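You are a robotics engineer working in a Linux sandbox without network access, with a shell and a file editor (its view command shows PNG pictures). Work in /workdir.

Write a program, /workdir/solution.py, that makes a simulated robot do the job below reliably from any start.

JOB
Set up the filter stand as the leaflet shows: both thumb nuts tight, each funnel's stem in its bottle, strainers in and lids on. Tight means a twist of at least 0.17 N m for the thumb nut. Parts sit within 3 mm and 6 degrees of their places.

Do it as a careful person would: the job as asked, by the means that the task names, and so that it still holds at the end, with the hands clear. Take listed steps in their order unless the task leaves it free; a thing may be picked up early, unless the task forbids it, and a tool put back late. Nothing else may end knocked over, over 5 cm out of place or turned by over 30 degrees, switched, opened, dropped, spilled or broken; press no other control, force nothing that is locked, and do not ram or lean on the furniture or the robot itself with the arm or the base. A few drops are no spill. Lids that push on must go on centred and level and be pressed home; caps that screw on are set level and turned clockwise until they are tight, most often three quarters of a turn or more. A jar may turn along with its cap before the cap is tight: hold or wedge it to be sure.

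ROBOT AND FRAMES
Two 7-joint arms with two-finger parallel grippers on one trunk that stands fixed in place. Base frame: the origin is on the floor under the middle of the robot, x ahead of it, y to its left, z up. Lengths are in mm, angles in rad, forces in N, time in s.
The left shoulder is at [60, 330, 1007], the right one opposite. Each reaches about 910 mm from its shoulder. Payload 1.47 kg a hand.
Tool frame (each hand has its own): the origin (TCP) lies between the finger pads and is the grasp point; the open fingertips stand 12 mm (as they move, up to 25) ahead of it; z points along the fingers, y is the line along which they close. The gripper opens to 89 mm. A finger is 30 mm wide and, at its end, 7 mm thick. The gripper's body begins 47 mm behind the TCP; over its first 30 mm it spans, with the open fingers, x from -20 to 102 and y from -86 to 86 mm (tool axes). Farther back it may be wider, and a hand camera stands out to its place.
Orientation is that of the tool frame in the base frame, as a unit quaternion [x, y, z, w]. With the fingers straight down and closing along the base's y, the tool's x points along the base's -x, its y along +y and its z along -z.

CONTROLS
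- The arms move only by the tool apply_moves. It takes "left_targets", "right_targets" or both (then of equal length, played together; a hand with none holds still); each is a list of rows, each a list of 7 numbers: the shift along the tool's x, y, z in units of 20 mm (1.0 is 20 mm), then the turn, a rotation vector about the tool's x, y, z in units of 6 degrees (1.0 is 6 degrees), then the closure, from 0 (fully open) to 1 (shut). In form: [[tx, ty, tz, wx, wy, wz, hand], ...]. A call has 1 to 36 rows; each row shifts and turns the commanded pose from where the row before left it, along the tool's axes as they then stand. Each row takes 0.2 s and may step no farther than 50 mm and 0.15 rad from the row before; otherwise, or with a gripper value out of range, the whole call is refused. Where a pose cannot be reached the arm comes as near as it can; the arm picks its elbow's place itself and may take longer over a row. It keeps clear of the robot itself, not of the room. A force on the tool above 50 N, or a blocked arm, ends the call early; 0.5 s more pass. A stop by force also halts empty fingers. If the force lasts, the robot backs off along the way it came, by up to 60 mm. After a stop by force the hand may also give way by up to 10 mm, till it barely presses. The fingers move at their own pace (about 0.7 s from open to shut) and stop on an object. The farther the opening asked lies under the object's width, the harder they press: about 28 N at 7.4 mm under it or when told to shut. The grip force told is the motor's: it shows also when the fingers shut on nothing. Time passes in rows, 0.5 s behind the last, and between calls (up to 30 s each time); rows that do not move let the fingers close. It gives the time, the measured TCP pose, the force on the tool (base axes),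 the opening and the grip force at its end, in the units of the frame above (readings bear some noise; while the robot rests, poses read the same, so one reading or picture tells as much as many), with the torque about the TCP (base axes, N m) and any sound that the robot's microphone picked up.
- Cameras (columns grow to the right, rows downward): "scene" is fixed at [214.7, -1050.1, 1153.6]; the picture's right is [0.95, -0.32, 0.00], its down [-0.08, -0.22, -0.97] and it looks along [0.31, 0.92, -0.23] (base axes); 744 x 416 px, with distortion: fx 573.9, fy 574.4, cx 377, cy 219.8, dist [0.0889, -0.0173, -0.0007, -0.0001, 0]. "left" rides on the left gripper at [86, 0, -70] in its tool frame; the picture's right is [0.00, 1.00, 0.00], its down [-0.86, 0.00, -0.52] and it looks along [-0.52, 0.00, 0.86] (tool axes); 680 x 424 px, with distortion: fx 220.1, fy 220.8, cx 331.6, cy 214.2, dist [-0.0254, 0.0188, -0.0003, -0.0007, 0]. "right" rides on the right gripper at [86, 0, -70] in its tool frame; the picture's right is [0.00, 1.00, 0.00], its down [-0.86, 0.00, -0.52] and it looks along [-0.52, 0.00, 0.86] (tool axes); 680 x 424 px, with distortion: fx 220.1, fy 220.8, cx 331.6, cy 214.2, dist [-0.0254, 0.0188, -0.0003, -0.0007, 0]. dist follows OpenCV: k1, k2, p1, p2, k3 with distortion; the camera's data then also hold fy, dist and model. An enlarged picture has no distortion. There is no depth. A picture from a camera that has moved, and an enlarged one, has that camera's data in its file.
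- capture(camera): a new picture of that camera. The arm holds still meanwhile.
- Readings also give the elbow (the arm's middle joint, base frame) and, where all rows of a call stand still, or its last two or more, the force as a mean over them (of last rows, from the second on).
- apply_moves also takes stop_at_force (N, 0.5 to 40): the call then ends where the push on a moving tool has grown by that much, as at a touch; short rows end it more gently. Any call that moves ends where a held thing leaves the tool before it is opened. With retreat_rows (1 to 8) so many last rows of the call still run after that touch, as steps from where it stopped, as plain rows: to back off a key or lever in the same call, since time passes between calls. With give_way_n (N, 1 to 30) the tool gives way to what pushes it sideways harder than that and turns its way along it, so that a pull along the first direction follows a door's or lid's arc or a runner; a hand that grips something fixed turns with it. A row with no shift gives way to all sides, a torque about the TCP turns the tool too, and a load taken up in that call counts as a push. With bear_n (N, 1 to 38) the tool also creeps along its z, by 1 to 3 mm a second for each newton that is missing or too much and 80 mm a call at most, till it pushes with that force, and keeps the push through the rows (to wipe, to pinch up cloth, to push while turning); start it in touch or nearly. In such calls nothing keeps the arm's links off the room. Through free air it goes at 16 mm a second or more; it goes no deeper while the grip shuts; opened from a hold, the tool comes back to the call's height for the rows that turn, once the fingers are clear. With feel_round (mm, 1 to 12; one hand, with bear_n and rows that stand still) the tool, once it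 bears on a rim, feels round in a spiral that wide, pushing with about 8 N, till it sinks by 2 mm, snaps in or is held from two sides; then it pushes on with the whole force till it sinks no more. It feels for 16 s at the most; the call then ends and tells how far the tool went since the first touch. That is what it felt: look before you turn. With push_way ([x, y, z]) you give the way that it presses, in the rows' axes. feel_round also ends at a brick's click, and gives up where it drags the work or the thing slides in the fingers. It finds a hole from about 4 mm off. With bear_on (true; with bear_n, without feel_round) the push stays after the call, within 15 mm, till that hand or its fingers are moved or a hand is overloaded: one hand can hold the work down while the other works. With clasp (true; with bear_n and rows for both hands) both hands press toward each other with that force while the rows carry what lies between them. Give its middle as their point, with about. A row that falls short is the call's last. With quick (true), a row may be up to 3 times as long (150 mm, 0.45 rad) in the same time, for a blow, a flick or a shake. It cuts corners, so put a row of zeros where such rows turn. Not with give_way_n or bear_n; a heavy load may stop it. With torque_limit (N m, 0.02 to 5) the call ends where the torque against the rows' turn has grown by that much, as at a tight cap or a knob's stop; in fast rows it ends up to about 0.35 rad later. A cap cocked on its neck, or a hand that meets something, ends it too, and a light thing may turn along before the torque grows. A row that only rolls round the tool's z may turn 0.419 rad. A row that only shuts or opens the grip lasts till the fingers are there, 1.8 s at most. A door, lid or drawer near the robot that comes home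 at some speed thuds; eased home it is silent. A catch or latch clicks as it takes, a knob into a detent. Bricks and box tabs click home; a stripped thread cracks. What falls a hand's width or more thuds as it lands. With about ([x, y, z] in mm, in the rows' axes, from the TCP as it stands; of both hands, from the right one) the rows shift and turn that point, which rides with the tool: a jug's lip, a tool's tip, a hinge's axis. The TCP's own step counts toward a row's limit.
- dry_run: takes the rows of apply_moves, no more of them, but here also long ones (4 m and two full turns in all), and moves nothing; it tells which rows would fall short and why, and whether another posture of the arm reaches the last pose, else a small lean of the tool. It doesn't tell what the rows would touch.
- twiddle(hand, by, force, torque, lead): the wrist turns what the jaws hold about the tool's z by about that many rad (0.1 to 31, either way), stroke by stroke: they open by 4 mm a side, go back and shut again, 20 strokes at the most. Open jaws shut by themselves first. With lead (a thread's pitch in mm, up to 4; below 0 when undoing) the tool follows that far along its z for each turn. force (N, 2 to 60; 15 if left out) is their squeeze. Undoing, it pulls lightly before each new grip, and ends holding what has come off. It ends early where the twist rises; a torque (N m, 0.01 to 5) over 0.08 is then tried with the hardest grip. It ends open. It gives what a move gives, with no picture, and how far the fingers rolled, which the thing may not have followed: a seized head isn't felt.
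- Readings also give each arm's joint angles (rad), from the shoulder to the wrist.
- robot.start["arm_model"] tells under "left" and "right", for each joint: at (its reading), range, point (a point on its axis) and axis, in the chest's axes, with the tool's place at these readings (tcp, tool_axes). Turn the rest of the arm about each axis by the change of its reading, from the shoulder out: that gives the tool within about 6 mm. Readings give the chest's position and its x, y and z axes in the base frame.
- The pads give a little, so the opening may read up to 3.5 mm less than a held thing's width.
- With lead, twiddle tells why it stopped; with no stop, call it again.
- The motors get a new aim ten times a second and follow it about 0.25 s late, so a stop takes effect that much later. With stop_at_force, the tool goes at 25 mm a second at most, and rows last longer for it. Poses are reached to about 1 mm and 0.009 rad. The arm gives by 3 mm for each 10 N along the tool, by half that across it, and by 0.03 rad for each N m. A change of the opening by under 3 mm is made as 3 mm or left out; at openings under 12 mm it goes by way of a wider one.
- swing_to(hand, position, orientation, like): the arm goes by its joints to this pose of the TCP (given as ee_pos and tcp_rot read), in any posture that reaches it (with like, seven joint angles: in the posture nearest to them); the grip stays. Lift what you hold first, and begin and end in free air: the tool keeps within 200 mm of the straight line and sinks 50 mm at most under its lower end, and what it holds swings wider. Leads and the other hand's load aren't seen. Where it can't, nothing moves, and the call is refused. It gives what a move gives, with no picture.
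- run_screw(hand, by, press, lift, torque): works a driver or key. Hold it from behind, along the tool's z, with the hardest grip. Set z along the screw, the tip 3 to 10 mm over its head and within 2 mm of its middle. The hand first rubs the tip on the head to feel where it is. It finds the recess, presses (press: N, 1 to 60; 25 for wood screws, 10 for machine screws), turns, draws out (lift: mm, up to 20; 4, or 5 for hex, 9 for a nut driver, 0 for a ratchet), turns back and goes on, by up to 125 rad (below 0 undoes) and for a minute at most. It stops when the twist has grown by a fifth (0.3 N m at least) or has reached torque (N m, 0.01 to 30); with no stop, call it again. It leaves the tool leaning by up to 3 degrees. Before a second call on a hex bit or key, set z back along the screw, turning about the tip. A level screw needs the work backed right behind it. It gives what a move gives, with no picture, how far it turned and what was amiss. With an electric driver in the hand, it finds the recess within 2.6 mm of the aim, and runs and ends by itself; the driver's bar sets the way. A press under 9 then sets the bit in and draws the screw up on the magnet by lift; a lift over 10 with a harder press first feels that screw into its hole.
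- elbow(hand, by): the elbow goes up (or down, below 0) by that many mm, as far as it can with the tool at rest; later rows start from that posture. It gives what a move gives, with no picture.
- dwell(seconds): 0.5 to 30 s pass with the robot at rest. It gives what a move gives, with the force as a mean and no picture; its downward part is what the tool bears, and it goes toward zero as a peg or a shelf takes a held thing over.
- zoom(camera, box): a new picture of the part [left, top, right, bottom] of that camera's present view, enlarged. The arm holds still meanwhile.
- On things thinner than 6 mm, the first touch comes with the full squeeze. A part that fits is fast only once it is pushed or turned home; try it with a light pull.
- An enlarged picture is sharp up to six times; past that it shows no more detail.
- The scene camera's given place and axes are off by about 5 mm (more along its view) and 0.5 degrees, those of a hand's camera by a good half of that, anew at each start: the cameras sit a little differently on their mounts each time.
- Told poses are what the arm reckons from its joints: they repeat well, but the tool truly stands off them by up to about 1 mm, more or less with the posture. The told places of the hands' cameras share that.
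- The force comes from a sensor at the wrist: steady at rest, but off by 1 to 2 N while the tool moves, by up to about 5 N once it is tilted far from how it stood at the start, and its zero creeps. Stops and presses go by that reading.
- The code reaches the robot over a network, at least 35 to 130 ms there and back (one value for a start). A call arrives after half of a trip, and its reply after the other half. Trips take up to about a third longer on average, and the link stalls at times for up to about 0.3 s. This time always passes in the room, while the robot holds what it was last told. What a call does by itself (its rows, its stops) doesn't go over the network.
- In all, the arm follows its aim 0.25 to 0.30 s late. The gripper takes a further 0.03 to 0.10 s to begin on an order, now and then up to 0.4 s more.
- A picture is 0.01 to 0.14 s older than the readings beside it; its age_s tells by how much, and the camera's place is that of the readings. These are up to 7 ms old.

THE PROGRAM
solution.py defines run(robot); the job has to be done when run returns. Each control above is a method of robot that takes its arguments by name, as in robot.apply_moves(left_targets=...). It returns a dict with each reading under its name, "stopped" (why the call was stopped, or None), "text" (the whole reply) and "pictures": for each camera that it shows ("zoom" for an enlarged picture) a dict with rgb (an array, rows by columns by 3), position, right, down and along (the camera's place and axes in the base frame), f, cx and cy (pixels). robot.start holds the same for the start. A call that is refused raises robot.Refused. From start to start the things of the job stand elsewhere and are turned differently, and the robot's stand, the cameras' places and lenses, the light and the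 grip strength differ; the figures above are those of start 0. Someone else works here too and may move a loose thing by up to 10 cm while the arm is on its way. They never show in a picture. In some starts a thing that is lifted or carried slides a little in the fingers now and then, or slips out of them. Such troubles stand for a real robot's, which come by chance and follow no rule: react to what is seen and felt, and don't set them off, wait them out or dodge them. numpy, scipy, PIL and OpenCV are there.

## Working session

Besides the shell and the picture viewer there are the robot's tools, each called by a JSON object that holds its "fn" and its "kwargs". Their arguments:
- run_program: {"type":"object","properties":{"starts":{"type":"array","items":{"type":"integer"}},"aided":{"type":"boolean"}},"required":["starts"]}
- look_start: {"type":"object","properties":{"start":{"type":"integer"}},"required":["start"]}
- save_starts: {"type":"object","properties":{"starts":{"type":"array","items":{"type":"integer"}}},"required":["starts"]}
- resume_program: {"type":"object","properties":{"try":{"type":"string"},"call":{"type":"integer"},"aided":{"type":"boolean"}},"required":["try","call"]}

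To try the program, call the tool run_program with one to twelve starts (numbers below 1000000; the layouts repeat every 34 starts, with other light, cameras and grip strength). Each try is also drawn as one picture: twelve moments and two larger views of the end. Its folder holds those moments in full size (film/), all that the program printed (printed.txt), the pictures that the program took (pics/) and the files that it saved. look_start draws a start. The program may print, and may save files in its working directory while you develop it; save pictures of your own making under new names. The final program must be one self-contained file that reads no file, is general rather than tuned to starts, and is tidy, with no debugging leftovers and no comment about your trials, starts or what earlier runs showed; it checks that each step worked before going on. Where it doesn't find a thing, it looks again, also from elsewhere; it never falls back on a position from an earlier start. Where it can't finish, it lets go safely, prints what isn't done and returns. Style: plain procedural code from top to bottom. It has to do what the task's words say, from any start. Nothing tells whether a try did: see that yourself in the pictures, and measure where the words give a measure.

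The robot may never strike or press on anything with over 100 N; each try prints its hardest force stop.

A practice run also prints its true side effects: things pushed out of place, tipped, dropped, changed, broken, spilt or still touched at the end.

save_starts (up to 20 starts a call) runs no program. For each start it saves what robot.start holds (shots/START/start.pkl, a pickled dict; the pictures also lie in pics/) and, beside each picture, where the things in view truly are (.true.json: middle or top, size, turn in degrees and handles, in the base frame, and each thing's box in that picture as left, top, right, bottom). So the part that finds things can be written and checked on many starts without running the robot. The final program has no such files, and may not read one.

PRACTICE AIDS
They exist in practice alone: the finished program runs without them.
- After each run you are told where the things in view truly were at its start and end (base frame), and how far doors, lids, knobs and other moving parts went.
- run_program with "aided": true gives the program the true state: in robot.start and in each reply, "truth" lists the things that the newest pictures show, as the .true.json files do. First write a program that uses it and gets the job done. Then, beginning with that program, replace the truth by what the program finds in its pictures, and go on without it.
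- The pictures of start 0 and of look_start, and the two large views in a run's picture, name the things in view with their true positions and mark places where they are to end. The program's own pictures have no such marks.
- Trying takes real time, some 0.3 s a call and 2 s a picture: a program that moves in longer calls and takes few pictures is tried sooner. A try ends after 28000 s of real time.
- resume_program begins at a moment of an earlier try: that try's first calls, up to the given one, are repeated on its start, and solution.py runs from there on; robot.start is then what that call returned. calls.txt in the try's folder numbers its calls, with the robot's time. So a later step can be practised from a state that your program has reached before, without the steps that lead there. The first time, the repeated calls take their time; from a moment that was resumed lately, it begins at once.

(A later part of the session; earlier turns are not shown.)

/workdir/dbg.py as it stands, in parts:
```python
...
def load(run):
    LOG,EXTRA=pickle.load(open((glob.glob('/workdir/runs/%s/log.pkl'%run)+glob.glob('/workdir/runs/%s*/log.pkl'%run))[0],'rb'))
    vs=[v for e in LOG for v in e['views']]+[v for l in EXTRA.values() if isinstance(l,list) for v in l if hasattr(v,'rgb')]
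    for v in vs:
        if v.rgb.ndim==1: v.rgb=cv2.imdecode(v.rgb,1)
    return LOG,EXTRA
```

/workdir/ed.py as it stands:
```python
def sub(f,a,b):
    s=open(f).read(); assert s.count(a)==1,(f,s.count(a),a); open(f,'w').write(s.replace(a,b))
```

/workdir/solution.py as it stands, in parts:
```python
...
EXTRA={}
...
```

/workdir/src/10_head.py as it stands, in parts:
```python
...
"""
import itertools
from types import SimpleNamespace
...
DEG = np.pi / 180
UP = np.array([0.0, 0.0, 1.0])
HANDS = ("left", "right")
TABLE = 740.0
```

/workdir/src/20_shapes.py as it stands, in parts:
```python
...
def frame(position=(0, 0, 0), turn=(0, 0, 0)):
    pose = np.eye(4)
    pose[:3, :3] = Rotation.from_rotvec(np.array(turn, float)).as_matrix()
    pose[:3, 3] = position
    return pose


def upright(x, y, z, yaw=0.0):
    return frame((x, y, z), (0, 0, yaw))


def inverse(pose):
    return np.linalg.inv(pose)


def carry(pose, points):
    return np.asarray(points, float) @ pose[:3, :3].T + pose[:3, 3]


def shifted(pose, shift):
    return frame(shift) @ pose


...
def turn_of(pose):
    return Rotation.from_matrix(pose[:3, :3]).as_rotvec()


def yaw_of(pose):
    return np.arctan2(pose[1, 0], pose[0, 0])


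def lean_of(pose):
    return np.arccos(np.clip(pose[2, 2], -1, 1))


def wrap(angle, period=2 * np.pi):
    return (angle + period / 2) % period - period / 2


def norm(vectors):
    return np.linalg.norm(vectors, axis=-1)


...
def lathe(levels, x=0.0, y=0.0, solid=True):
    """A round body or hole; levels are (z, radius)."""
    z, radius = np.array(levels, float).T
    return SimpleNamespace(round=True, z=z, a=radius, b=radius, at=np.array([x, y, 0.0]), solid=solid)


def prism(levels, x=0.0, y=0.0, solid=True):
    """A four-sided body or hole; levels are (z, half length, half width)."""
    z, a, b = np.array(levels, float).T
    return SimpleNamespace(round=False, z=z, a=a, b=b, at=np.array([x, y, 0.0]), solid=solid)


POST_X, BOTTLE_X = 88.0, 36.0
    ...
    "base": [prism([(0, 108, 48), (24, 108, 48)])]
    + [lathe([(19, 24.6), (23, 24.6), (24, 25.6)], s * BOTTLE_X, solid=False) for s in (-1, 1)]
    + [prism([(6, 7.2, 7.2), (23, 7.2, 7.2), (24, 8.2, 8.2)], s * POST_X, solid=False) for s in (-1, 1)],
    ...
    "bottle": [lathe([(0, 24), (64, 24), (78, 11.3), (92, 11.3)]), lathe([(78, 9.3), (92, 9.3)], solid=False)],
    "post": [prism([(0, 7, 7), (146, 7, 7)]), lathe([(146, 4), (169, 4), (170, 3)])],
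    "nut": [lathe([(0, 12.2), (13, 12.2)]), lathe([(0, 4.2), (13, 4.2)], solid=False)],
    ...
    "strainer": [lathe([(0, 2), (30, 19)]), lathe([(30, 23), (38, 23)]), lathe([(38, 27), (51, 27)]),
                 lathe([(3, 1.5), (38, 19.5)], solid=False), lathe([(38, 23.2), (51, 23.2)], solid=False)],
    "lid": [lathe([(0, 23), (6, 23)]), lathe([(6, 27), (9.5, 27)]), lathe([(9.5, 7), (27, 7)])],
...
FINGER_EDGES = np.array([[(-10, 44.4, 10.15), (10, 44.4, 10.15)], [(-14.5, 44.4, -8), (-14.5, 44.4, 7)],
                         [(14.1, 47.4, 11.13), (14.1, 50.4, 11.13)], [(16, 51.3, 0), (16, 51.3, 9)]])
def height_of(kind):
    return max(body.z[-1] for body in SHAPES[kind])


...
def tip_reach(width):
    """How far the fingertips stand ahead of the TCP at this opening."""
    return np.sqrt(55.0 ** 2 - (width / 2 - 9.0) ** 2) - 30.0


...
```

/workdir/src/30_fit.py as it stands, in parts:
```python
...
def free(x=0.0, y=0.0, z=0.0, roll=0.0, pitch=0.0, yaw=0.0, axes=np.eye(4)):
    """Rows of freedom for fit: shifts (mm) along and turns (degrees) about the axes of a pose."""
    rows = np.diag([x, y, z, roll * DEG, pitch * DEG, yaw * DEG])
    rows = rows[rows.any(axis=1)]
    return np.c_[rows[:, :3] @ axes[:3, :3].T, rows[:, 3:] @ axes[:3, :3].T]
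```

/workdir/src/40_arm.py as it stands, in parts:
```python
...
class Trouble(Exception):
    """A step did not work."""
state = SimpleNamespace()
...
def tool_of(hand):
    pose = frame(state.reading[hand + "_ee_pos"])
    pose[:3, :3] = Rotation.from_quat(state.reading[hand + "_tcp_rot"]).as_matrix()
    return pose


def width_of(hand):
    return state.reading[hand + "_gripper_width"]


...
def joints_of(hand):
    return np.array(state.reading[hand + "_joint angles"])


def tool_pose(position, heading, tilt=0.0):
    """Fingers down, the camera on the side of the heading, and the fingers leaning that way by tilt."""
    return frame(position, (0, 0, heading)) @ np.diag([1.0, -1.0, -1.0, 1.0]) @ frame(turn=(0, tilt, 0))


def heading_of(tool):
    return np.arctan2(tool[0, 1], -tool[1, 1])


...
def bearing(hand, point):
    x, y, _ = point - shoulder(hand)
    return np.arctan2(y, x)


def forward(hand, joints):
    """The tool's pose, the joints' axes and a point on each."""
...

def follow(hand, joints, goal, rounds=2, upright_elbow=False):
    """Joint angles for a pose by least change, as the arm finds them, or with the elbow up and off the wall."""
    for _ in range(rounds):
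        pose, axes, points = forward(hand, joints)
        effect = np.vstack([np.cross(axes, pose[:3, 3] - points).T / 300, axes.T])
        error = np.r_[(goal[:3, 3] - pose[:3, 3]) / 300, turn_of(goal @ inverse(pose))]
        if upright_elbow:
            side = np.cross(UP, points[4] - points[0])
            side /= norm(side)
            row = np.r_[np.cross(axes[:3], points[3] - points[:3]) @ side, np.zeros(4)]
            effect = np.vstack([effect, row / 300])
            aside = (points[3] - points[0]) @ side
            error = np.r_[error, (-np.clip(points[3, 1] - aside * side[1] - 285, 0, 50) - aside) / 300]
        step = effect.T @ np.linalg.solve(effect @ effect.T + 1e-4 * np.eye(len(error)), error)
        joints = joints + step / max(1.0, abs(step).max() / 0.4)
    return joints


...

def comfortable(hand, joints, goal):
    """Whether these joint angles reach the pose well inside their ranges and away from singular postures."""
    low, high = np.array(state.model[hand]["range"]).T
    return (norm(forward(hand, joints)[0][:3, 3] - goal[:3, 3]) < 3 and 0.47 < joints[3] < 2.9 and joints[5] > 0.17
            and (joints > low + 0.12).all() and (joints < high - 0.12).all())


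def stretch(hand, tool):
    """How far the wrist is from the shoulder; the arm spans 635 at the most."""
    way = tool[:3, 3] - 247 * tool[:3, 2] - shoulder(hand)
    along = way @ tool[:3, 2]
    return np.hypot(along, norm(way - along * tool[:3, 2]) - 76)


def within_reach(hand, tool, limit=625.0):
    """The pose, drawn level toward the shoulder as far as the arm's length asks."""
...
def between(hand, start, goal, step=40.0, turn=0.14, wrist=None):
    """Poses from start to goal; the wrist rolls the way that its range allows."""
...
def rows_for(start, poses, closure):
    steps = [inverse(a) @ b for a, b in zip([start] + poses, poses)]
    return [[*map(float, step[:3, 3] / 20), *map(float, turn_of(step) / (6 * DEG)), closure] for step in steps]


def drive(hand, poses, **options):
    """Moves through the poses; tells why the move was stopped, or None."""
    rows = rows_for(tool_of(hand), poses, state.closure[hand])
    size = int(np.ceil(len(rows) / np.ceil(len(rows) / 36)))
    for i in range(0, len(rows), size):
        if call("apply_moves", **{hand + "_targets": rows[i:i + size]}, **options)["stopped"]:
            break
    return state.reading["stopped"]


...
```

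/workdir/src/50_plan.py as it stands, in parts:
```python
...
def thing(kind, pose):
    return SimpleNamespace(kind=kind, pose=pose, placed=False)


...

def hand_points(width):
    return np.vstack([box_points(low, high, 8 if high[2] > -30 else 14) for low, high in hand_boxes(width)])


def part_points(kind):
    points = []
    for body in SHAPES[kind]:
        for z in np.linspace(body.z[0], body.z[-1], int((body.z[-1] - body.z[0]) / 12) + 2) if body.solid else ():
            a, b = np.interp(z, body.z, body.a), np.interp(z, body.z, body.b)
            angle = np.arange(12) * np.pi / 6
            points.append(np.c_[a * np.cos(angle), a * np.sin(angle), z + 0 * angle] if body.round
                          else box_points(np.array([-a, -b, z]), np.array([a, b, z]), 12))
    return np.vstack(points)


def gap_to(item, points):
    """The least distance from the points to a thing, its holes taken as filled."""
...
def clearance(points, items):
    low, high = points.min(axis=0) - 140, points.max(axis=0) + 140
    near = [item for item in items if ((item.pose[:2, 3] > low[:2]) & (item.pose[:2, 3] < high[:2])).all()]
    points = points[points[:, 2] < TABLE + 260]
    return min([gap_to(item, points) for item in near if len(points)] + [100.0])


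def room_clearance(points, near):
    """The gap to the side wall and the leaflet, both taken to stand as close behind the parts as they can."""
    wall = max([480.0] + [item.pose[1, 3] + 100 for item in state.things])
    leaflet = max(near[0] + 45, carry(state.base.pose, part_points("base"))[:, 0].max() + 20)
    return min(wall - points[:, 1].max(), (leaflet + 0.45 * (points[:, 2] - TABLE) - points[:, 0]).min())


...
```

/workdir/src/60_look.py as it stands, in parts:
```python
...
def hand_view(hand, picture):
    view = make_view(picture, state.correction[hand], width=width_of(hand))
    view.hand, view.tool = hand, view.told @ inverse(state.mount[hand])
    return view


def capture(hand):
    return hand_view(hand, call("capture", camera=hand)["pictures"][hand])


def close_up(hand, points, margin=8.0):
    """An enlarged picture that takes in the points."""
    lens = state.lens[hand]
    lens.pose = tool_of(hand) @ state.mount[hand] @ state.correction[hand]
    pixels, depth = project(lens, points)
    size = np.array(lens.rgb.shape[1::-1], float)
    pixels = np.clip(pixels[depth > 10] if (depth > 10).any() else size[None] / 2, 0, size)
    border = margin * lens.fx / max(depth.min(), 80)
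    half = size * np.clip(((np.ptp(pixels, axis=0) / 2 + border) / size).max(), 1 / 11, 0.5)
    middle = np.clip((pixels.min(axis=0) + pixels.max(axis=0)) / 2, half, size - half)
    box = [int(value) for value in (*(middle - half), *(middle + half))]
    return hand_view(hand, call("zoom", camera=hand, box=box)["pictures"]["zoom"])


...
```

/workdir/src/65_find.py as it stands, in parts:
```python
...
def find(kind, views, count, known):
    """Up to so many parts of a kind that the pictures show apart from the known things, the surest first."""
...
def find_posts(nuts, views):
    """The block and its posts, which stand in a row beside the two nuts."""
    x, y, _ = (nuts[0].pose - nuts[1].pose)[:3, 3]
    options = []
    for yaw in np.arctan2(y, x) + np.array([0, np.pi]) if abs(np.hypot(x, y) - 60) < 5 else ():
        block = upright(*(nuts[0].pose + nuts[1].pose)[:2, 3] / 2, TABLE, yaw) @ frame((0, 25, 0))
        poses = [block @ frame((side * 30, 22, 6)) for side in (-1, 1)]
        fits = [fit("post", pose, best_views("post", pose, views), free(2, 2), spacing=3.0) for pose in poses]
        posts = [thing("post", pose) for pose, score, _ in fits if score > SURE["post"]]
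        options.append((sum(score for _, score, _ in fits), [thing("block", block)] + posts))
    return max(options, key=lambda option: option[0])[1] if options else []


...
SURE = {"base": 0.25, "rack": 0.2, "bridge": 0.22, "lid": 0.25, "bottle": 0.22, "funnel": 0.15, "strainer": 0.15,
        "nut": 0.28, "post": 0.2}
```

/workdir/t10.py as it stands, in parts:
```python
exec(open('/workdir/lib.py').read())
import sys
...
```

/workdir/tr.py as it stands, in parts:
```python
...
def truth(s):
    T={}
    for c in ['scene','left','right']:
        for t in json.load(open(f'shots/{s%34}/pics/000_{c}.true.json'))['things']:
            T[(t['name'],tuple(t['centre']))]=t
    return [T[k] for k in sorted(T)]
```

View /workdir/v/a.png

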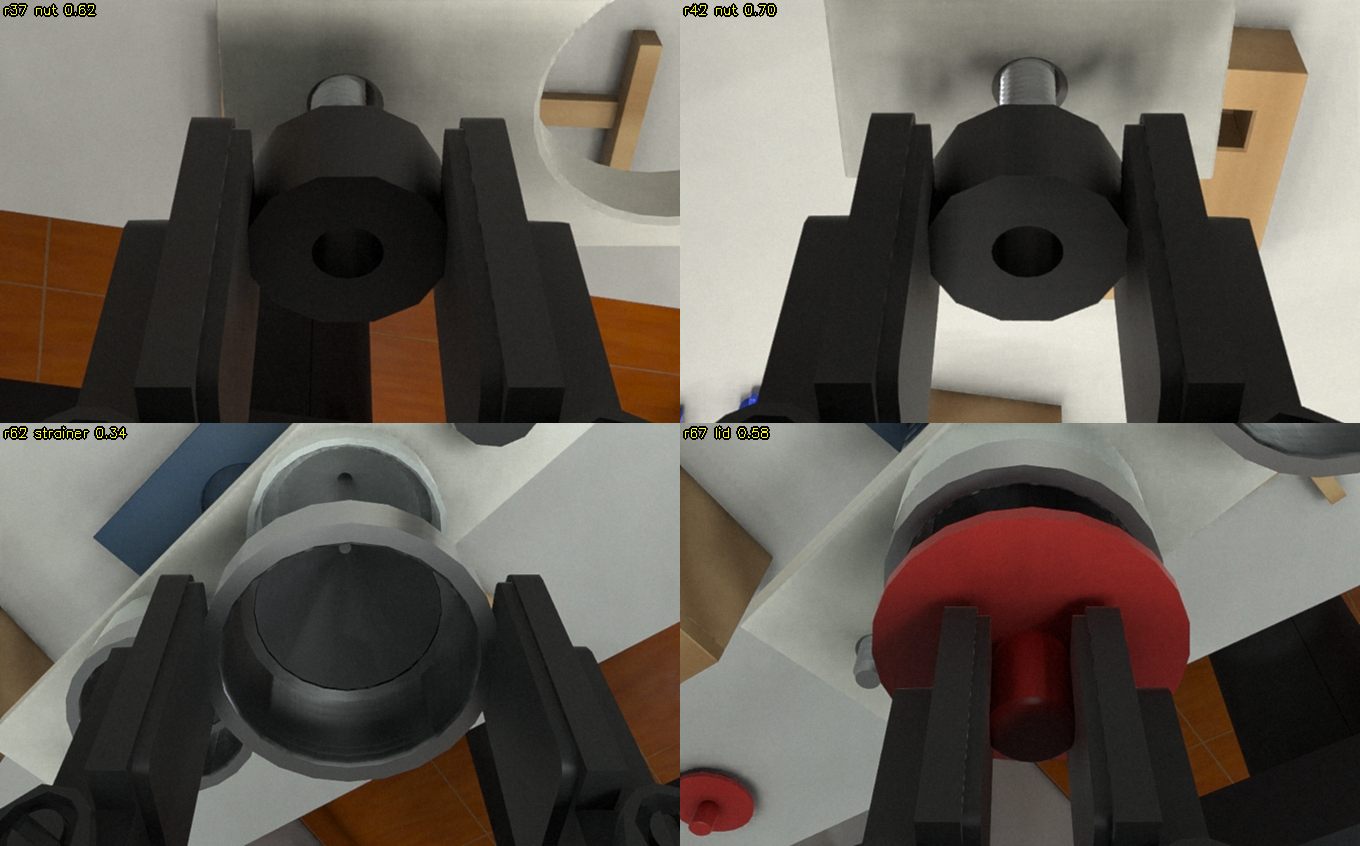

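```bash
cd /workdir && python3 - <<'E'
from ed import sub
import re
def cut(f,a,b,new):
    s=open(f).read(); i=s.index(a); j=s.index(b,i) if b else len(s); open(f,'w').write(s[:i]+new+s[j:])
open('ed.py','a').write('''
def cut(f,a,b,new):
    s=open(f).read(); assert s.count(a)==1,(a,s.count(a)); i=s.index(a); j=s.index(b,i) if b else len(s); open(f,'w').write(s[:i]+new+s[j:])
''')
f='src/20_shapes.py'
sub(f,'lathe([(19, 24.6), (23, 24.6), (24, 25.6)]','lathe([(18, 24.6), (23, 24.6), (24, 25.6)]')
sub(f,'"post": [prism([(0, 7, 7), (146, 7, 7)]), lathe([(146, 4), (169, 4), (170, 3)])]','"post": [prism([(0, 7, 7), (146.5, 7, 7)]), lathe([(146.5, 4), (169, 4), (170, 3)])]')
sub(f,'lathe([(3, 1.5), (38, 19.5)], solid=False), lathe([(38, 23.2), (51, 23.2)], solid=False)]','lathe([(3, 1.5), (32, 19.5), (38, 19.5)], solid=False), lathe([(38, 23.2), (51, 23.2)], solid=False)]')
f='src/40_arm.py'
cut(f,'def follow(','def comfortable(','''def follow(hand, joints, goal, rounds=2, inward=None):
    """Joint angles for a pose by least change, as the arm finds them.

    With inward, the elbow stands up and off the side wall, and that many mm farther from it.
    """
    for _ in range(rounds):
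        pose, axes, points = forward(hand, joints)
        effect = np.vstack([np.cross(axes, pose[:3, 3] - points).T / 300, axes.T])
        error = np.r_[(goal[:3, 3] - pose[:3, 3]) / 300, turn_of(goal @ inverse(pose))]
        if inward is not None:
            side = np.cross(UP, points[4] - points[0])
            side /= norm(side)
            row = np.r_[np.cross(axes[:3], points[3] - points[:3]) @ side, np.zeros(4)]
            effect = np.vstack([effect, row / 300])
            aside = (points[3] - points[0]) @ side
            wanted = -np.clip(points[3, 1] - aside * side[1] - 285, 0, 55) - inward
            error = np.r_[error, (wanted - aside) / 300]
        step = effect.T @ np.linalg.solve(effect @ effect.T + 1e-4 * np.eye(len(error)), error)
        joints = joints + step / max(1.0, abs(step).max() / 0.4)
    return joints


def elbow_of(hand, joints):
    return forward(hand, joints)[2][3]


def posture(hand, goal):
    """The wanted joint angles at a pose."""
    mirror = -1 if hand == "left" else 1
    azimuth = bearing(hand, goal[:3, 3])
    seed = np.array([mirror * azimuth, 0.4, 0, 1.5, 0, 1.0, -mirror * wrap(heading_of(goal) - azimuth)])
    return follow(hand, seed, goal, 12, inward=0)


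''')
cut(f,'def drive(',None,'''def steps_to(start, goal, step):
    """Poses along the straight line from start to the position of goal."""
    shift = (goal - start)[:3, 3]
    count = int(np.ceil(norm(shift) / step - 0.01))
    return [shifted(start, shift * (i + 1) / count) for i in range(count)]


def drive(hand, poses, **options):
    """Moves through the poses; tells why the move was stopped, or None.

    Rows go on from the commanded pose, of which state.aim keeps track.
    """
    rows = rows_for(state.aim[hand], poses, state.closure[hand])
    size = int(np.ceil(len(rows) / np.ceil(len(rows) / 36)))
    for i in range(0, len(rows), size):
        stopped = call("apply_moves", **{hand + "_targets": rows[i:i + size]}, **options)["stopped"]
        if stopped:
            break
    off = inverse(poses[-1]) @ tool_of(hand)
    share = 1.0 if stopped or norm(off[:3, 3]) > 7 else 0.0 if options else 0.4
    state.aim[hand] = poses[-1] @ frame(share * off[:3, 3], share * turn_of(off))
    part = state.held[hand]
    if part and width_of(hand) < GRIPS[part.kind][0] - 5.5:
        part.pose, state.held[hand] = tool_of(hand) @ part.in_hand, None
        raise Trouble(f"the {part.kind} is out of the fingers")
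    return stopped


def glide(hand, poses, **options):
    """Moves through poses at which nothing should be met."""
    if drive(hand, poses + poses[-1:], **options):
        raise Trouble(f"the {hand} hand met something: {state.reading['stopped']}")


def slide(hand, goal, step=30.0, **options):
    """Moves straight to a pose near by."""
    glide(hand, between(hand, state.aim[hand], goal, step, 0.1), **options)


def settle(hand, goal, point=(0, 0, 15), tolerance=0.5):
    """Moves to a pose near by and corrects until a point that rides with the tool is right above its place."""
    for _ in range(3):
        slide(hand, goal)
        if norm((carry(goal, point) - carry(tool_of(hand), point))[:2]) < tolerance:
            break


def closure_for(width):
    return float(np.clip(1 - width / 88.8, 0, 1))


def set_opening(hand, *widths):
    """Takes the fingers through these openings, a row for each."""
    state.closure[hand] = closure_for(widths[-1])
    call("apply_moves", **{hand + "_targets": [[0.0] * 6 + [closure_for(width)] for width in widths]})


def swivel(hand, wanted):
    """Swings the elbow to another posture, in steps so short that the tool stays where it is."""
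    tool, joints = tool_of(hand), joints_of(hand)
    place = dict(position=state.reading[hand + "_ee_pos"], orientation=state.reading[hand + "_tcp_rot"])
    for count in range(1, 6):
        stops = [follow(hand, joints + (wanted - joints) * i / count, tool, 4) for i in range(count + 1)]
        if all(norm((forward(hand, (a + b) / 2)[0] - tool)[:3, 3]) < 8 for a, b in zip(stops, stops[1:])):
            break
    for stop in stops[1:]:
        try:
            call("swing_to", hand=hand, like=[float(angle) for angle in stop], **place)
        except state.robot.Refused:
            break
    state.aim[hand] = tool_of(hand)
''')
f='src/50_plan.py'
cut(f,'def room_clearance(',None,'''def wall_y():
    """The side wall, taken to stand as close beside the parts as it can."""
    return max([485.0] + [part.home[1, 3] + 100 for part in state.things])


def room_clearance(points, near):
    """The gap to the side wall and to the leaflet, which leans back from behind the parts."""
    leaflet = max([near[0] + 45] + [part.home[0, 3] + 45 for part in state.things])
    return min(wall_y() - points[:, 1].max(), (leaflet + 0.45 * (points[:, 2] - TABLE) - points[:, 0]).min())


def route(hand, goal):
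    """The lowest way to a pose that keeps the hand and its load above the things between: up, and onward."""
    start, held = state.aim[hand], state.held[hand]
    points = np.vstack([hand_points(width)[::3] for width in (width_of(hand), 88.8 * (1 - state.closure[hand]))])
    if held:
        points = np.vstack([hand_points(width_of(hand))[::3], carry(held.in_hand, part_points(held.kind))])
    items = [item for item in state.things if item is not held]
    wrist = joints_of(hand)[6] * (1 if hand == "left" else -1)
    ends = [clearance(carry(pose, points), items) for pose in (start, goal)]
    drop = max(pose[2, 3] - carry(pose, points)[:, 2].min() for pose in (start, goal))
    short = norm(goal[:2, 3] - start[:2, 3]) < 30 and norm(turn_of(inverse(start) @ goal)) < 0.3
    floor = min(start[2, 3], goal[2, 3]) if short else TABLE + (120 if state.surveyed else 230) + drop
    limit = max(628, stretch(hand, start), stretch(hand, goal))
    best = None
    for height in floor + np.arange(0, 200, 15):
        tops = [within_reach(hand, shifted(pose, max(0, height - pose[2, 3]) * UP), limit) for pose in (start, goal)]
        up, down = steps_to(start, tops[0], 30), steps_to(tops[1], goal, 30)
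        over = [within_reach(hand, pose, limit) for pose in between(hand, tops[0], tops[1], 30, wrist=wrist)]
        legs = (up, min(16, ends[0] - 2)), (over, min(16, min(ends) - 2) if short else 20), (down, min(16, ends[1] - 2))
        margin = min(clearance(carry(pose, points), items) - needed for poses, needed in legs for pose in poses)
        if best is None or margin > best[0] + 1:
            best = margin, up, over + down
        if margin >= 0:
            break
    if best[0] < -10:
        raise Trouble(f"no clear way for the {hand} hand")
    return best[1:]


def postures_along(hand, joints, poses):
    return list(itertools.accumulate(poses, lambda last, pose: follow(hand, last, pose), initial=joints))


def posture_before(hand, joints, poses):
    """The posture from which the arm passes the poses clear of the wall and ends well; None if the given one does."""
    def clear(track):
        return max(elbow_of(hand, angles)[1] for angles in track) < wall_y() - 155

    track = postures_along(hand, joints, poses)
    wanted = follow(hand, track[-1], poses[-1], 12, inward=0)
    off = norm(elbow_of(hand, wanted) - elbow_of(hand, track[-1]))
    if clear(track) and off < 60 and comfortable(hand, track[-1], poses[-1]):
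        return None
    for inward in range(0, 130, 25):
        wanted = follow(hand, wanted, poses[-1], 12, inward=inward)
        track = postures_along(hand, wanted, poses[-2::-1] + [forward(hand, joints)[0]])
        if clear(track):
            break
    return track[-1]


def travel(hand, goal):
    """Takes a hand to a pose in free air, with the other hand out of the way."""
    other = HANDS[1 - HANDS.index(hand)]
    if state.busy == other:
        park(other)
    state.busy = hand
    up, onward = route(hand, goal)
    wanted = posture_before(hand, postures_along(hand, joints_of(hand), up)[-1], onward)
    if wanted is None:
        glide(hand, up + onward)
    else:
        if up:
            glide(hand, up)
        swivel(hand, wanted)
        glide(hand, onward)


def park(hand):
    travel(hand, tool_pose((430, 300, 1100) if hand == "left" else (420, -470, 1100), 0.0))
    state.busy = None


# ---------------------------------------------------------------- choosing a grip

# The width across the grip, and the height of the fingertips on the part.
GRIPS = {"bottle": (48, 38), "post": (14, 108), "bridge": (58, 1.5), "nut": (24, 1.5), "funnel": (54, 69.5),
         "strainer": (54, 40), "lid": (14, 11.5)}

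# How far a part goes down from where it enters until it sits.
ENTRY = {"bottle": 6, "post": 18, "bridge": 23.5, "nut": 11.5, "funnel": 68, "strainer": 38, "lid": 6}

# Half of the turn that a leaning hand gives a nut in one stroke.
STROKE = 45 * DEG


def grip_on(kind, pose, heading, tilt, along=0.0):
    """The tool's pose when it holds a part that stands at this pose; heading is in the part's frame."""
    width, tips = GRIPS[kind]
    edge = -7.0 * min(1.0, tilt / (25 * DEG)) * (kind != "bridge")
    crossing = (along, 0, tips + (edge + 15) * np.sin(tilt))
    return pose @ tool_pose(crossing, heading, tilt) @ frame((-edge, 0, -tip_reach(width)))


def rise_over(kind):
    """How far the hand goes up from its grip until the fingertips are level with the part's top."""
    return height_of(kind) - GRIPS[kind][1]


def draw_out(part):
    """How far a part has to go straight up to be free of what it stands in."""
    foot = part.pose[None, :3, 3] + UP
    holders = [item for item in state.things if item is not part and gap_to(item, foot) < 3]
    return max([0] + [item.pose[2, 3] + height_of(item.kind) - part.pose[2, 3] for item in holders]) + 18


def grip_cost(hand, tool, tilt, opening, lift, items):
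    """How awkward it is to work at this pose and up to lift above it; inf where it can't be done."""
    swing = abs(wrap(heading_of(tool) - bearing(hand, tool[:3, 3])))
    reach = max(stretch(hand, tool), stretch(hand, shifted(tool, lift * UP)))
    if swing > (150 if tilt == 0 else 85) * DEG or reach > 633:
        return np.inf
    points = carry(tool, hand_points(opening))
    gap = clearance(np.vstack([points, points[points[:, 2] < tool[2, 3] + 70] + 25 * UP]), items)
    room = room_clearance(points, tool[:3, 3])
    if gap < 0.5 or room < -15:
        return np.inf
    return 20 / (gap + 1) + max(0, 25 - room) / 8 + max(0, reach - 600) / 15 + (swing / (150 * DEG)) ** 2 * 0.7


def grip_options(hand, part, goal, tilt, along):
    """The least awkward grips on a part where it stands, and those at its goal, each as (cost, tool pose)."""
    kind, width = part.kind, GRIPS[part.kind][0]
    items = [item for item in state.things if item is not part]
    around = [item for item in items if not (item.kind == "bridge" and item.placed)]
    picks, places = [], []
    for heading in np.arange(0, 360, {"post": 90, "bridge": 180, "nut": 30}.get(kind, 15)) * DEG:
        tool = grip_on(kind, part.pose, heading, tilt, along * np.cos(heading))
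        lift = max(draw_out(part), rise_over(kind) + 8)
        picks.append((grip_cost(hand, tool, tilt, width + 16, lift, items), tool))
        tool = grip_on(kind, goal, heading, tilt, along * np.cos(heading))
        places.append((grip_cost(hand, tool, tilt, width + 9, ENTRY[kind] + 6, around), tool))
    if kind == "nut" and tilt:
        middle = bearing(hand, goal[:3, 3]) - yaw_of(goal)
        tools = [grip_on(kind, goal, middle + side * STROKE, tilt) for side in (1, 0, -1)]
        places = [(2 + max(grip_cost(hand, tool, tilt, width + 9, ENTRY[kind] + 6, around) for tool in tools), tools[0])]
    return [sorted(grips, key=lambda grip: grip[0])[:4] for grips in (picks, places)]


def choose_grip(part, goal):
    """The hand, the tool's pose at the part and that at its goal with which the part is best moved."""
    best = (np.inf,)
    alongs = (0, -20, 20, -40, 40) if part.kind == "bridge" else (0,)
    for tilt, along, hand in itertools.product(np.arange(0, 60, 8) * DEG, alongs, HANDS):
        extra = tilt / (12 * DEG) + abs(along) / 20 + part.failed.count((hand, tilt, along)) * 3
        if extra < best[0]:
            picks, places = ([grip for grip in grips if grip[0] < np.inf
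                              and comfortable(hand, posture(hand, grip[1]), grip[1])][:1]
                             for grips in grip_options(hand, part, goal, tilt, along))
            if picks and places and picks[0][0] + places[0][0] + extra < best[0]:
                best = picks[0][0] + places[0][0] + extra, (hand, tilt, along), picks[0][1], places[0][1]
    if best[0] == np.inf:
        raise Trouble(f"no grip reaches the {part.kind} and its place")
    return best[1:]
''')
sub(f,'return SimpleNamespace(kind=kind, pose=pose, placed=False)','return SimpleNamespace(kind=kind, pose=pose, home=pose, placed=False, failed=[])')
sub(f,'def hand_points(width):\n','def hand_points(width):\n    return points_of_hand(round(width))\n\n\n@functools.cache\ndef points_of_hand(width):\n')
sub(f,'def part_points(kind):','@functools.cache\ndef part_points(kind):')
sub('src/10_head.py','import itertools','import functools\nimport itertools')
f='src/60_look.py'
cut(f,'def capture(hand):','def close_up(','''def zoom(hand, box):
    return hand_view(hand, call("zoom", camera=hand, box=[int(value) for value in box])["pictures"]["zoom"])


''')
cut(f,'    box = [int(value) for value in (*(middle',None,'''    return zoom(hand, (*(middle - half), *(middle + half)))


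def look_at(hand, kind, pose, margin=8.0):
    return close_up(hand, carry(pose, part_points(kind)), margin)


def calibrate(hand):
    """Finds how the hand's camera truly sits from its view of the open fingers; tells whether they showed well."""
    state.correction[hand] = np.eye(4)
    edges = FINGER_EDGES.reshape(-1, 3)
    views = [close_up(hand, carry(tool_of(hand), edges * (1, side, 1)), 6) for side in (-1, 1)]
    tool, camera = views[0].tool, views[0].told
    for view in views:
        view.tool = None
    seen, score, _ = fit("fingers", tool, views, free(4, 4, 9, 0, 0.5, 0.5, camera), pivot=carry(tool, (0, 0, 10)),
                         spacing=0.7)
    state.correction[hand] = inverse(camera) @ tool @ inverse(seen) @ camera
    return score > 0.6
''')
E
cat > src/70_survey.py <<'E'

# ---------------------------------------------------------------- looking over the table

LOOKOUTS = (("left", 420, 100), ("left", 630, 120), ("left", 630, 320), ("left", 420, 320),
            ("right", 420, -130), ("right", 630, -90), ("right", 630, -310), ("right", 420, -330))
COUNTS = {"base": 1, "rack": 1, "bridge": 1, "lid": 2, "bottle": 2, "strainer": 2, "funnel": 2, "nut": 2, "post": 2}


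def look_down(hand, x, y, again=False):
    """Two pictures of the table under a lookout; looking again, from a little aside."""
    spot = np.array([x + 50 * again, y - 40 * again, 1060.0])
    state.closure[hand] = 0.0
    travel(hand, tool_pose(spot, 0.5 * bearing(hand, spot), 28 * DEG))
    if hand not in state.calibrated and calibrate(hand):
        state.calibrated.add(hand)
    return [zoom(hand, (170, top, 510, top + 212)) for top in (10, 110)]


def survey():
    """Finds the stand's parts and what holds them."""
    views = []
    for again in (False, True):
        for lookout in LOOKOUTS:
            views += look_down(*lookout, again)
        for view in views:
            view.pose = view.told @ state.correction[view.hand]
        things = []
        for kind in COUNTS:
            nuts = [item for item in things if item.kind == "nut"]
            things += find_posts(nuts, views) if kind == "post" else find(kind, views, COUNTS[kind], things)
        missing = [kind for kind in COUNTS if sum(item.kind == kind for item in things) < COUNTS[kind]]
        if not missing and len(state.calibrated) == 2:
            break
    if set(missing) - {"rack"}:
        raise Trouble("not found: " + ", ".join(missing))
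    state.things, state.surveyed = things, True


def search_for(part):
    """Finds a part that is not where it was: first from the lookouts near that place, then from all."""
    known = [item for item in state.things if item is not part]
    lookouts = sorted(LOOKOUTS, key=lambda lookout: norm(lookout[1:] - part.pose[:2, 3] + (80, 0)))
    views = []
    for again, (number, lookout) in itertools.product((False, True), enumerate(lookouts)):
        views += look_down(*lookout, again)
        found = find(part.kind, views, 1, known) if number % 2 else None
        if found:
            part.pose = found[0].pose
            return
    raise Trouble(f"the {part.kind} is not found")
E
cat > src/80_job.py <<'E'

# ---------------------------------------------------------------- moving a part to its place

def all_of(kind):
    return [item for item in state.things if item.kind == kind]


def placed_at(kind, side):
    return next(item for item in all_of(kind) if item.placed and item.side == side)


def refit(item, views, freedoms, pivot=None):
    """Brings a thing's pose up to date, with ever more freedom until it shows well; tells whether it did."""
    others = [other for other in state.things if other is not item]
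    best = None
    for freedom in freedoms:
        pose, score, length = fit(item.kind, item.pose, views, freedom, others, pivot,
                                  spacing=1.0 if item.kind in ("nut", "post") else 2.0)
        if best is None or score > 1.15 * best[0]:
            best = score, pose
        if best[0] > 1.7 * SURE[item.kind]:
            break
    if best[0] > SURE[item.kind]:
        item.pose = best[1]
    return best[0] > SURE[item.kind]


def seen_loose(hand, part):
    """Looks at a part that is about to be taken."""
    if part.kind == "bridge":
        freedoms = [free(4, 4, 2, 3, 2, 1.5, part.pose)]
    elif lean_of(part.pose) > 2 * DEG:
        freedoms = [free(4, 4, 2, 4, 4)]
    else:
        freedoms = [free(5, 5, yaw=2 * (part.kind == "post"))]
    return refit(part, [look_at(hand, part.kind, part.pose)], freedoms)


def seat_of(kind, side):
    """Where a part belongs, going by the part on which it rests."""
    base = all_of("base")[0].pose
    if kind in ("bottle", "post"):
        return base @ frame((side * BOTTLE_X, 0, 18) if kind == "bottle" else (side * POST_X, 0, 6))
    if kind in ("bridge", "nut"):
        studs = [carry(placed_at("post", end).pose, (0, 0, 170)) for end in (-1, 1)]
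        x, y, _ = studs[1] - studs[0]
        if kind == "nut":
            return upright(*studs[side > 0][:2], TABLE + 164.5, yaw_of(base))
        return upright(*(studs[0] + studs[1])[:2] / 2, TABLE + 152.5, np.arctan2(y, x))
    if kind == "funnel":
        bridge = all_of("bridge")[0].pose
        holes = carry(bridge, [(-BOTTLE_X, 0, 0), (BOTTLE_X, 0, 0)])
        hole = holes[norm(holes - seat_of("bottle", side)[:3, 3]).argmin()]
        return upright(*hole[:2], TABLE + 96.5, yaw_of(base))
    under = placed_at("funnel" if kind == "strainer" else "strainer", side)
    return upright(*carry(under.pose, (0, 0, height_of(under.kind)))[:2],
                   TABLE + (140 if kind == "strainer" else 185), yaw_of(base))


def look_at_seat(hand, kind, side):
    """Measures anew the parts on which a part is to rest."""
    seat = seat_of(kind, side)
    if kind in ("bottle", "post"):
        base = all_of("base")[0]
        spot = seat[:3, 3] + ENTRY[kind] * UP
        view = close_up(hand, spot + 42 * np.array([(1, 0, 0), (-1, 0, 0), (0, 1, 0), (0, -1, 0)]))
        seen = refit(base, [view], [free(3, 3, yaw=0.6), free(10, 10, yaw=4)], pivot=spot)
    elif kind == "bridge":
        seen = all([look_at_stud(hand, placed_at("post", end), 4) for end in (-1, 1)])
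    elif kind == "nut":
        seen = look_at_stud(hand, placed_at("post", side), 4)
    else:
        under = all_of("bridge")[0] if kind == "funnel" else placed_at("funnel" if kind == "strainer" else "strainer", side)
        top = np.r_[seat[:2, 3], under.pose[2, 3] + height_of(under.kind)]
        view = close_up(hand, top + 36 * np.array([(1, 0, 0), (-1, 0, 0), (0, 1, 0), (0, -1, 0)]))
        yaw = 0.6 * (kind == "funnel")
        seen = refit(under, [view], [free(3, 3, yaw=yaw), free(8, 8, yaw=3 * yaw)], pivot=top)
    if not seen:
        raise Trouble(f"the place for the {kind} is not seen")


def look_at_stud(hand, post, reach):
    view = close_up(hand, carry(post.pose, [(0, 0, 140), (0, 0, 170)]), 14)
    return refit(post, [view], [free(reach, reach), free(8, 8)])


def take(part, side):
    """Grips a part and draws it up; gives the hand, and the tool's pose at the part's place."""
    kind, width = part.kind, GRIPS[part.kind][0]
    for _ in range(4):
        choice, pick, place = choose_grip(part, seat_of(kind, side))
        hand, planned = choice[0], part.pose
        state.closure[hand] = closure_for(width + 16)
        travel(hand, within_reach(hand, shifted(pick, (rise_over(kind) + 25) * UP), 633))
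        if not seen_loose(hand, part):
            search_for(part)
        elif norm((part.pose - planned)[:3, 3]) < 7:
            break
    else:
        raise Trouble(f"the {kind} is not where it was seen")
    grip = inverse(planned) @ pick
    slide(hand, shifted(part.pose @ grip, (rise_over(kind) + 6) * UP))
    if drive(hand, steps_to(state.aim[hand], part.pose @ grip, 5) + [part.pose @ grip], stop_at_force=6):
        part.failed.append(choice)
        raise Trouble(f"the fingers met something on their way to the {kind}")
    if not seen_loose(hand, part):
        raise Trouble(f"the {kind} is not between the fingers")
    if norm(((part.pose @ grip) - tool_of(hand))[:2, 3]) > 0.7:
        settle(hand, part.pose @ grip, tolerance=0.7)
    set_opening(hand, width + 3, *[width - 9] * 3)
    if abs(width_of(hand) - width + 1) > 3.5:
        part.failed.append(choice)
        raise Trouble(f"the fingers did not shut on the {kind}")
    part.in_hand = inverse(tool_of(hand)) @ part.pose
    part.in_hand = shifted(part.in_hand, (0, -carry(part.in_hand, (0, 0, GRIPS[kind][1] + 6))[1], 0))
    part.taken_at, state.held[hand] = tool_of(hand), part
    slide(hand, shifted(state.aim[hand], draw_out(part) * UP), 10)
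    return hand, place


def look_in_hand(hand, part):
    """Measures how a part sits in the fingers."""
    tool = tool_of(hand)
    part.pose = tool @ part.in_hand
    freedoms = [free(2, 0.7, 2, 1, 2, 1 * (part.kind == "bridge"), tool), free(7, 1, 12, 2, 14, 2, tool)]
    if not refit(part, [look_at(hand, part.kind, part.pose, 10)], freedoms, carry(tool, (0, 0, 12))):
        raise Trouble(f"the {part.kind} is not seen in the fingers")
    part.in_hand = inverse(tool) @ part.pose


def tool_at_seat(part, side, near):
    """The tool's pose that puts the held part in its seat, turned as nearly like the given pose as may be."""
    seat = seat_of(part.kind, side)
    turn = wrap(yaw_of(near @ part.in_hand) - yaw_of(seat))
    step = {"post": np.pi / 2, "bridge": np.pi}.get(part.kind)
    return seat @ frame(turn=(np.round(turn / step) * step if step else turn) * UP) @ inverse(part.in_hand)


def insert(hand, part, side, place):
    """Takes a held part to its seat and lowers it in; where it lands too high, looks again and aims a little aside."""
    kind, entry = part.kind, ENTRY[part.kind]
    for aside in ((0, 0), (0, 0), (1, 0), (-1, 0), (0, 1), (0, -1), (2, 0), (-2, 0)):
        hover = shifted(place, (entry + 26) * UP) @ frame((0, 46 * (kind == "bridge"), 0))
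        travel(hand, within_reach(hand, hover, 633))
        look_in_hand(hand, part)
        look_at_seat(hand, kind, side)
        place = tool_at_seat(part, side, place)
        aim = shifted(place, carry(upright(0, 0, 0, heading_of(place)), (*aside, 0)))
        if kind == "bridge":
            slide(hand, shifted(aim, (entry + 12) * UP))
        settle(hand, shifted(aim, (entry + 4) * UP), part.in_hand[:3, 3])
        low = 5.5 if kind == "nut" else -4
        near = shifted(aim, min(entry, 20) * UP)
        poses = steps_to(state.aim[hand], near, 5 if entry > 30 else 2) + steps_to(near, shifted(aim, low * UP), 2)
        drive(hand, poses + poses[-1:], stop_at_force=6 if kind == "nut" else 10)
        part.pose = tool_of(hand) @ part.in_hand
        if (tool_of(hand) - place)[2, 3] < (entry - 1.8 if kind == "nut" else 2.8):
            return
        slide(hand, shifted(tool_of(hand), ((place - tool_of(hand))[2, 3] + entry + 6) * UP), 8)
    raise Trouble(f"the {kind} does not go into its place")


def let_go(hand, part):
    """Opens the fingers without moving the part, and draws them up clear of it."""
    slide(hand, tool_of(hand))
    state.held[hand] = None
    set_opening(hand, *[GRIPS[part.kind][0] + 9] * 3)
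    slide(hand, shifted(state.aim[hand], (rise_over(part.kind) + 6) * UP), 10)


def sits_well(hand, part, side):
    """Looks whether a part that was let go is in its seat."""
    slide(hand, within_reach(hand, shifted(state.aim[hand], 20 * UP), 633))
    seat = seat_of(part.kind, side)
    part.pose = upright(*part.pose[:2, 3], seat[2, 3], yaw_of(part.pose))
    freedoms = [free(2, 2, yaw=0.5 * (part.kind == "bridge")), free(5, 5, 8, 6, 6, 2 * (part.kind == "bridge"))]
    return (refit(part, [look_at(hand, part.kind, part.pose)], freedoms)
            and abs((part.pose - seat)[2, 3]) < 2.5 and lean_of(part.pose) < 4 * DEG)


def screw_down(hand, nut):
    """Turns a nut that sits on the tip of its stud until it is tight."""
    state.held[hand] = None
    if lean_of(tool_of(hand) @ np.diag([1, -1, -1, 1])) > 2.5 * DEG:
        return screw_by_strokes(hand, nut)
    for _ in range(7):
        stopped = call("twiddle", hand=hand, by=31.0, force=15, torque=0.25, lead=1.25)["stopped"]
        state.aim[hand], state.closure[hand] = tool_of(hand), closure_for(width_of(hand))
        if stopped:
            break
    if "torque" not in (stopped or ""):
        raise Trouble(f"the nut did not come tight: {stopped}")


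def screw_by_strokes(hand, nut):
    raise Trouble("later")


def mount(kind, side):
    """Puts a part of this kind in its place, with new tries where a step fails."""
    seat = seat_of(kind, side)
    part = min((item for item in all_of(kind) if not item.placed), key=lambda item: norm((item.pose - seat)[:2, 3]))
    for _ in range(5):
        try:
            hand, place = take(part, side)
            insert(hand, part, side, place)
            if kind == "nut":
                screw_down(hand, part)
            let_go(hand, part)
            if sits_well(hand, part, side):
                part.placed, part.side = True, side
                return
            print(f"The {kind} does not sit well.")
        except Trouble as trouble:
            print(f"With a {kind}: {trouble}.")
            free_hands()
    raise Trouble(f"a {kind} could not be put in its place")


def free_hands():
    """Puts back what a hand holds, and draws the open fingers up."""
    hand = state.busy
    part = hand and state.held[hand]
    if part:
        place = part.taken_at
        travel(hand, within_reach(hand, shifted(place, 80 * UP), 633))
        drive(hand, steps_to(state.aim[hand], shifted(place, -UP), 3), stop_at_force=5)
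        part.pose = tool_of(hand) @ part.in_hand
        let_go(hand, part)
    elif hand:
        set_opening(hand, *[max(width_of(hand), 88.8 * (1 - state.closure[hand])) + 6] * 2)
        slide(hand, within_reach(hand, shifted(state.aim[hand], 60 * UP), 633), 10)
E
cat > src/90_run.py <<'E'

# ---------------------------------------------------------------- the job

def begin(robot):
    start = robot.start
    state.robot, state.reading, state.model = robot, start, start["arm_model"]
    state.chest = np.array(start["chest position"], float)
    state.aim = {hand: tool_of(hand) for hand in HANDS}
    state.closure, state.held = dict.fromkeys(HANDS, 0.0), dict.fromkeys(HANDS)
    state.correction, state.calibrated = {hand: np.eye(4) for hand in HANDS}, set()
    state.lens = {hand: make_view(start["pictures"][hand], np.eye(4)) for hand in HANDS}
    state.mount = {hand: inverse(tool_of(hand)) @ state.lens[hand].told for hand in HANDS}
    state.things, state.busy, state.surveyed = [], "right", False


def run(robot):
    begin(robot)
    steps = [(kind, order) for kind in ("bottle", "post", "bridge", "nut", "funnel", "strainer", "lid")
             for order in (1, -1)[:COUNTS[kind]]]
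    try:
        survey()
        far = np.sign(all_of("base")[0].pose[0, 0]) or 1
        while steps:
            mount(steps[0][0], steps[0][1] * far)
            steps.pop(0)
        print("The filter stand is set up.")
    except (Trouble, robot.Refused) as trouble:
        print(f"Stopped: {trouble}. Not done: {', '.join(kind for kind, _ in steps)}.")
    if state.busy:
        park(state.busy)
E
python3 - <<'E'
import sys; sys.path.insert(0,'/workdir')
from ed import sub
sub('/workdir/src/65_find.py','''    x, y, _ = (nuts[0].pose - nuts[1].pose)[:3, 3]
    options = []''','''    x, y, _ = (nuts[0].pose - nuts[-1].pose)[:3, 3] if nuts else (0, 0, 0)
    options = []''')
sub('/workdir/src/65_find.py','''        poses = [block @''','''        for nut in nuts:
            nut.pose = upright(*nut.pose[:3, 3], yaw)
        poses = [block @''')
sub('/workdir/lib.py','[1-8]','[1-9]')
E
cat > dev.py <<'E'


# ======== development wrapper
import pickle as _pk, time as _tm, os as _os, sys as _sys, copy as _cp, traceback as _tb
LOG=[]; VERBOSE=[True]; EXTRA={'survey':[]}; SHORT=[]
np.set_printoptions(suppress=True,linewidth=250,precision=2)
_out=open('trace.txt','w'); _print=print
def trace(*a): _print(*a,file=_out,flush=True)
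def print(*a): trace('!!',*a); _print('@%d'%getattr(state,'n',0),*a)
def pstr(p): return '%s r%s'%(p[:3,3].round(2),(turn_of(p)/DEG).round(2))
_call=call
def call(control,**k):
    r=_call(control,**k); state.n=getattr(state,'n',0)+1
    ex=[l for l in r['text'].split('\n') if not l.startswith(('left_','right_','time','chest','left joints','right joints','stops so','hardest'))]
    if control not in('zoom','capture'):
        h=k.get('hand') or ('left' if 'left_targets' in k else 'right' if 'right_targets' in k else state.busy or 'right')
        fn=[f.name for f in _tb.extract_stack()[:-1] if f.name not in('drive','glide','slide','<listcomp>')][-1]
        trace('   #%d %.0fs %s %s'%(state.n,r['time'],fn,h[0]),len(k.get(h+'_targets',[])),r[h+'_ee_pos'],'F',r[h+'_force'],'T',r[h+'_torque'],'w',r[h+'_gripper_width'],r[h+'_gripper_force'],'Ey',int(r[h+'_elbow'][1]),'J',np.round(r[h+'_joint angles'][3:],2),ex or '')
    return r
_make_view=make_view
def make_view(*a,**k):
    v=_make_view(*a,**k); v.n=getattr(state,'n',0); return v
_fit=fit
def fit(kind,pose,views,freedom,others=(),pivot=None,spacing=2.0):
    r=_fit(kind,pose,views,freedom,others,pivot,spacing)
    if not views: return r
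    LOG.append(dict(kind=kind,start=pose,views=views,freedom=np.array(freedom),others=[SimpleNamespace(kind=o.kind,pose=o.pose.copy()) for o in others],k=dict(pivot=pivot,spacing=spacing),result=r))
    fn=[f.name for f in _tb.extract_stack()[:-1] if f.name not in('refit','<listcomp>')][-1]
    trace('  fit%d @%d'%(len(LOG)-1,views[-1].n),fn,kind,pstr(r[0]),'d',(r[0]-pose)[:3,3].round(1),'s %.2f n %d'%r[1:])
    return r
_look_down=look_down
def look_down(*a,**k):
    v=_look_down(*a,**k); EXTRA['survey']+=v; return v
_choose=choose_grip
def choose_grip(part,goal):
    t=_tm.time(); r=_choose(part,goal); trace(' grip',r[0][0],'tilt %.0f along %d'%(r[0][1]/DEG,r[0][2]),'head %.0f %.0f'%(heading_of(r[1])/DEG,heading_of(r[2])/DEG),'%.1fs'%(_tm.time()-t)); return r
_lih=look_in_hand
def look_in_hand(hand,part):
    a=part.in_hand; _lih(hand,part); D=part.in_hand@inverse(a); trace(' inhand',(carry(D,(0,0,12))-(0,0,12)).round(2),(turn_of(D)/DEG).round(2))
_insert=insert
def insert(hand,part,side,place):
    _insert(hand,part,side,place); trace(' depth',(part.pose-seat_of(part.kind,side))[:3,3].round(2))
def checkpoint(tag):
    d={k:v for k,v in vars(state).items() if k not in('robot','reading','lens')}
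    d['lens']={h:SimpleNamespace(**{**vars(v),'rgb':v.rgb.shape}) for h,v in state.lens.items()}
    CK[state.n]=_pk.dumps((tag,d))
CK={}
def restore(robot,run,n):
    import glob
    tag,d=_pk.loads(_pk.load(open(glob.glob('/workdir/runs/%s*/ck.pkl'%run)[0],'rb'))[n])
    vars(state).update(d); state.robot=robot; state.reading=robot.start
    for v in state.lens.values(): v.rgb=np.zeros(v.rgb,np.uint8)
    return tag
_mount=mount
def mount(kind,side):
    trace('=====',kind,side,'@%d'%state.n); checkpoint(('mount',kind,side)); _mount(kind,side)
_screw=screw_down
def screw_down(hand,nut,*a):
    trace('== screw @%d'%state.n); checkpoint(('screw',hand,*a)); _screw(hand,nut,*a)
def dump():
    vs={id(v):v for e in LOG for v in e['views']}
    for l in EXTRA.values():
        if isinstance(l,list): vs.update({id(v):v for v in l if hasattr(v,'rgb')})
    for v in vs.values():
        v.slopes=None; v.tint=None
        if v.rgb.ndim==3: v.rgb=cv2.imencode('.jpg',v.rgb,[1,95,cv2.IMWRITE_JPEG_SAMPLING_FACTOR,cv2.IMWRITE_JPEG_SAMPLING_FACTOR_444])[1].ravel()
    _pk.dump((LOG,EXTRA),open('log.pkl','wb')); _pk.dump(CK,open('ck.pkl','wb'))
NAMES={'filter stand base':'base','funnel bridge':'bridge','square post':'post','catch bottle':'bottle','plastic funnel':'funnel','cone strainer':'strainer','strainer lid':'lid','thumb nut':'nut','funnel rack':'rack'}
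def true_things(tr):
    return [thing(NAMES[t['name']],upright(t['centre'][0],t['centre'][1],t['foot_top_z'][0],t['yaw']*DEG)) for t in tr if t['name'] in NAMES]
_run=run
def run(robot):
    try: _run(robot)
    finally: dump()
E
cat > t11.py <<'E'
# offline grip planning on all layouts
exec(open('/workdir/lib.py').read())
from tr import truth
import sys
exec(open('dev.py').read().split('NAMES=')[1].split('_run=')[0].join(['NAMES=','']))
for s in eval(sys.argv[1]):
    begin(SimpleNamespace(start=pickle.load(open('shots/%d/start.pkl'%s,'rb'))))
    T=truth(s); T=T if isinstance(T,list) else list(T.values()); state.things=true_things(T)
    far=np.sign(all_of('base')[0].pose[0,0]) or 1; out=[]; t0=time.time()
    for kind in ("bottle", "post", "bridge", "nut", "funnel", "strainer", "lid"):
        for o in (1,-1)[:COUNTS[kind]]:
            try:
                side=o*far; seat=seat_of(kind,side); c=[i for i in all_of(kind) if not i.placed]
                part=min(c,key=lambda item: norm((item.pose - seat)[:2, 3])) if c else thing(kind,seat)
                if not c: state.things.append(part); out.append(kind[:2]+':?')
                else:
                    ch,pick,place=choose_grip(part,seat); out.append('%s:%s%d%s'%(kind[:2],ch[0][0],round(ch[1]/DEG),'/%d'%ch[2] if ch[2] else ''))
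            except Trouble as e: out.append(kind+':FAIL')
            part.pose=seat; part.placed=True; part.side=side
    print(s,*out,'%.0fs'%(time.time()-t0),flush=True)
E
(python3 t11.py "range(0,34,2)" > /tmp/a.txt &  python3 t11.py "range(1,34,2)" > /tmp/b.txt; wait); sort -n /tmp/a.txt /tmp/b.txt
```

```text
Traceback (most recent call last):
  File "/workdir/t11.py", line 13, in <module>
    side=o*far; seat=seat_of(kind,side); c=[i for i in all_of(kind) if not i.placed]
                     ~~~~~~~^^^^^^^^^^^
  File "/workdir/src/80_job.py", line 48, in seat_of
    return upright(*studs[side > 0][:2], TABLE + 164.5, yaw_of(base))
                    ~~~~~^^^^^^^^^^
TypeError: list indices must be integers or slices, not numpy.bool
Traceback (most recent call last):
  File "/workdir/t11.py", line 13, in <module>
    side=o*far; seat=seat_of(kind,side); c=[i for i in all_of(kind) if not i.placed]
                     ~~~~~~~^^^^^^^^^^^
  File "/workdir/src/80_job.py", line 48, in seat_of
    return upright(*studs[side > 0][:2], TABLE + 164.5, yaw_of(base))
                    ~~~~~^^^^^^^^^^
TypeError: list indices must be integers or slices, not numpy.bool
```

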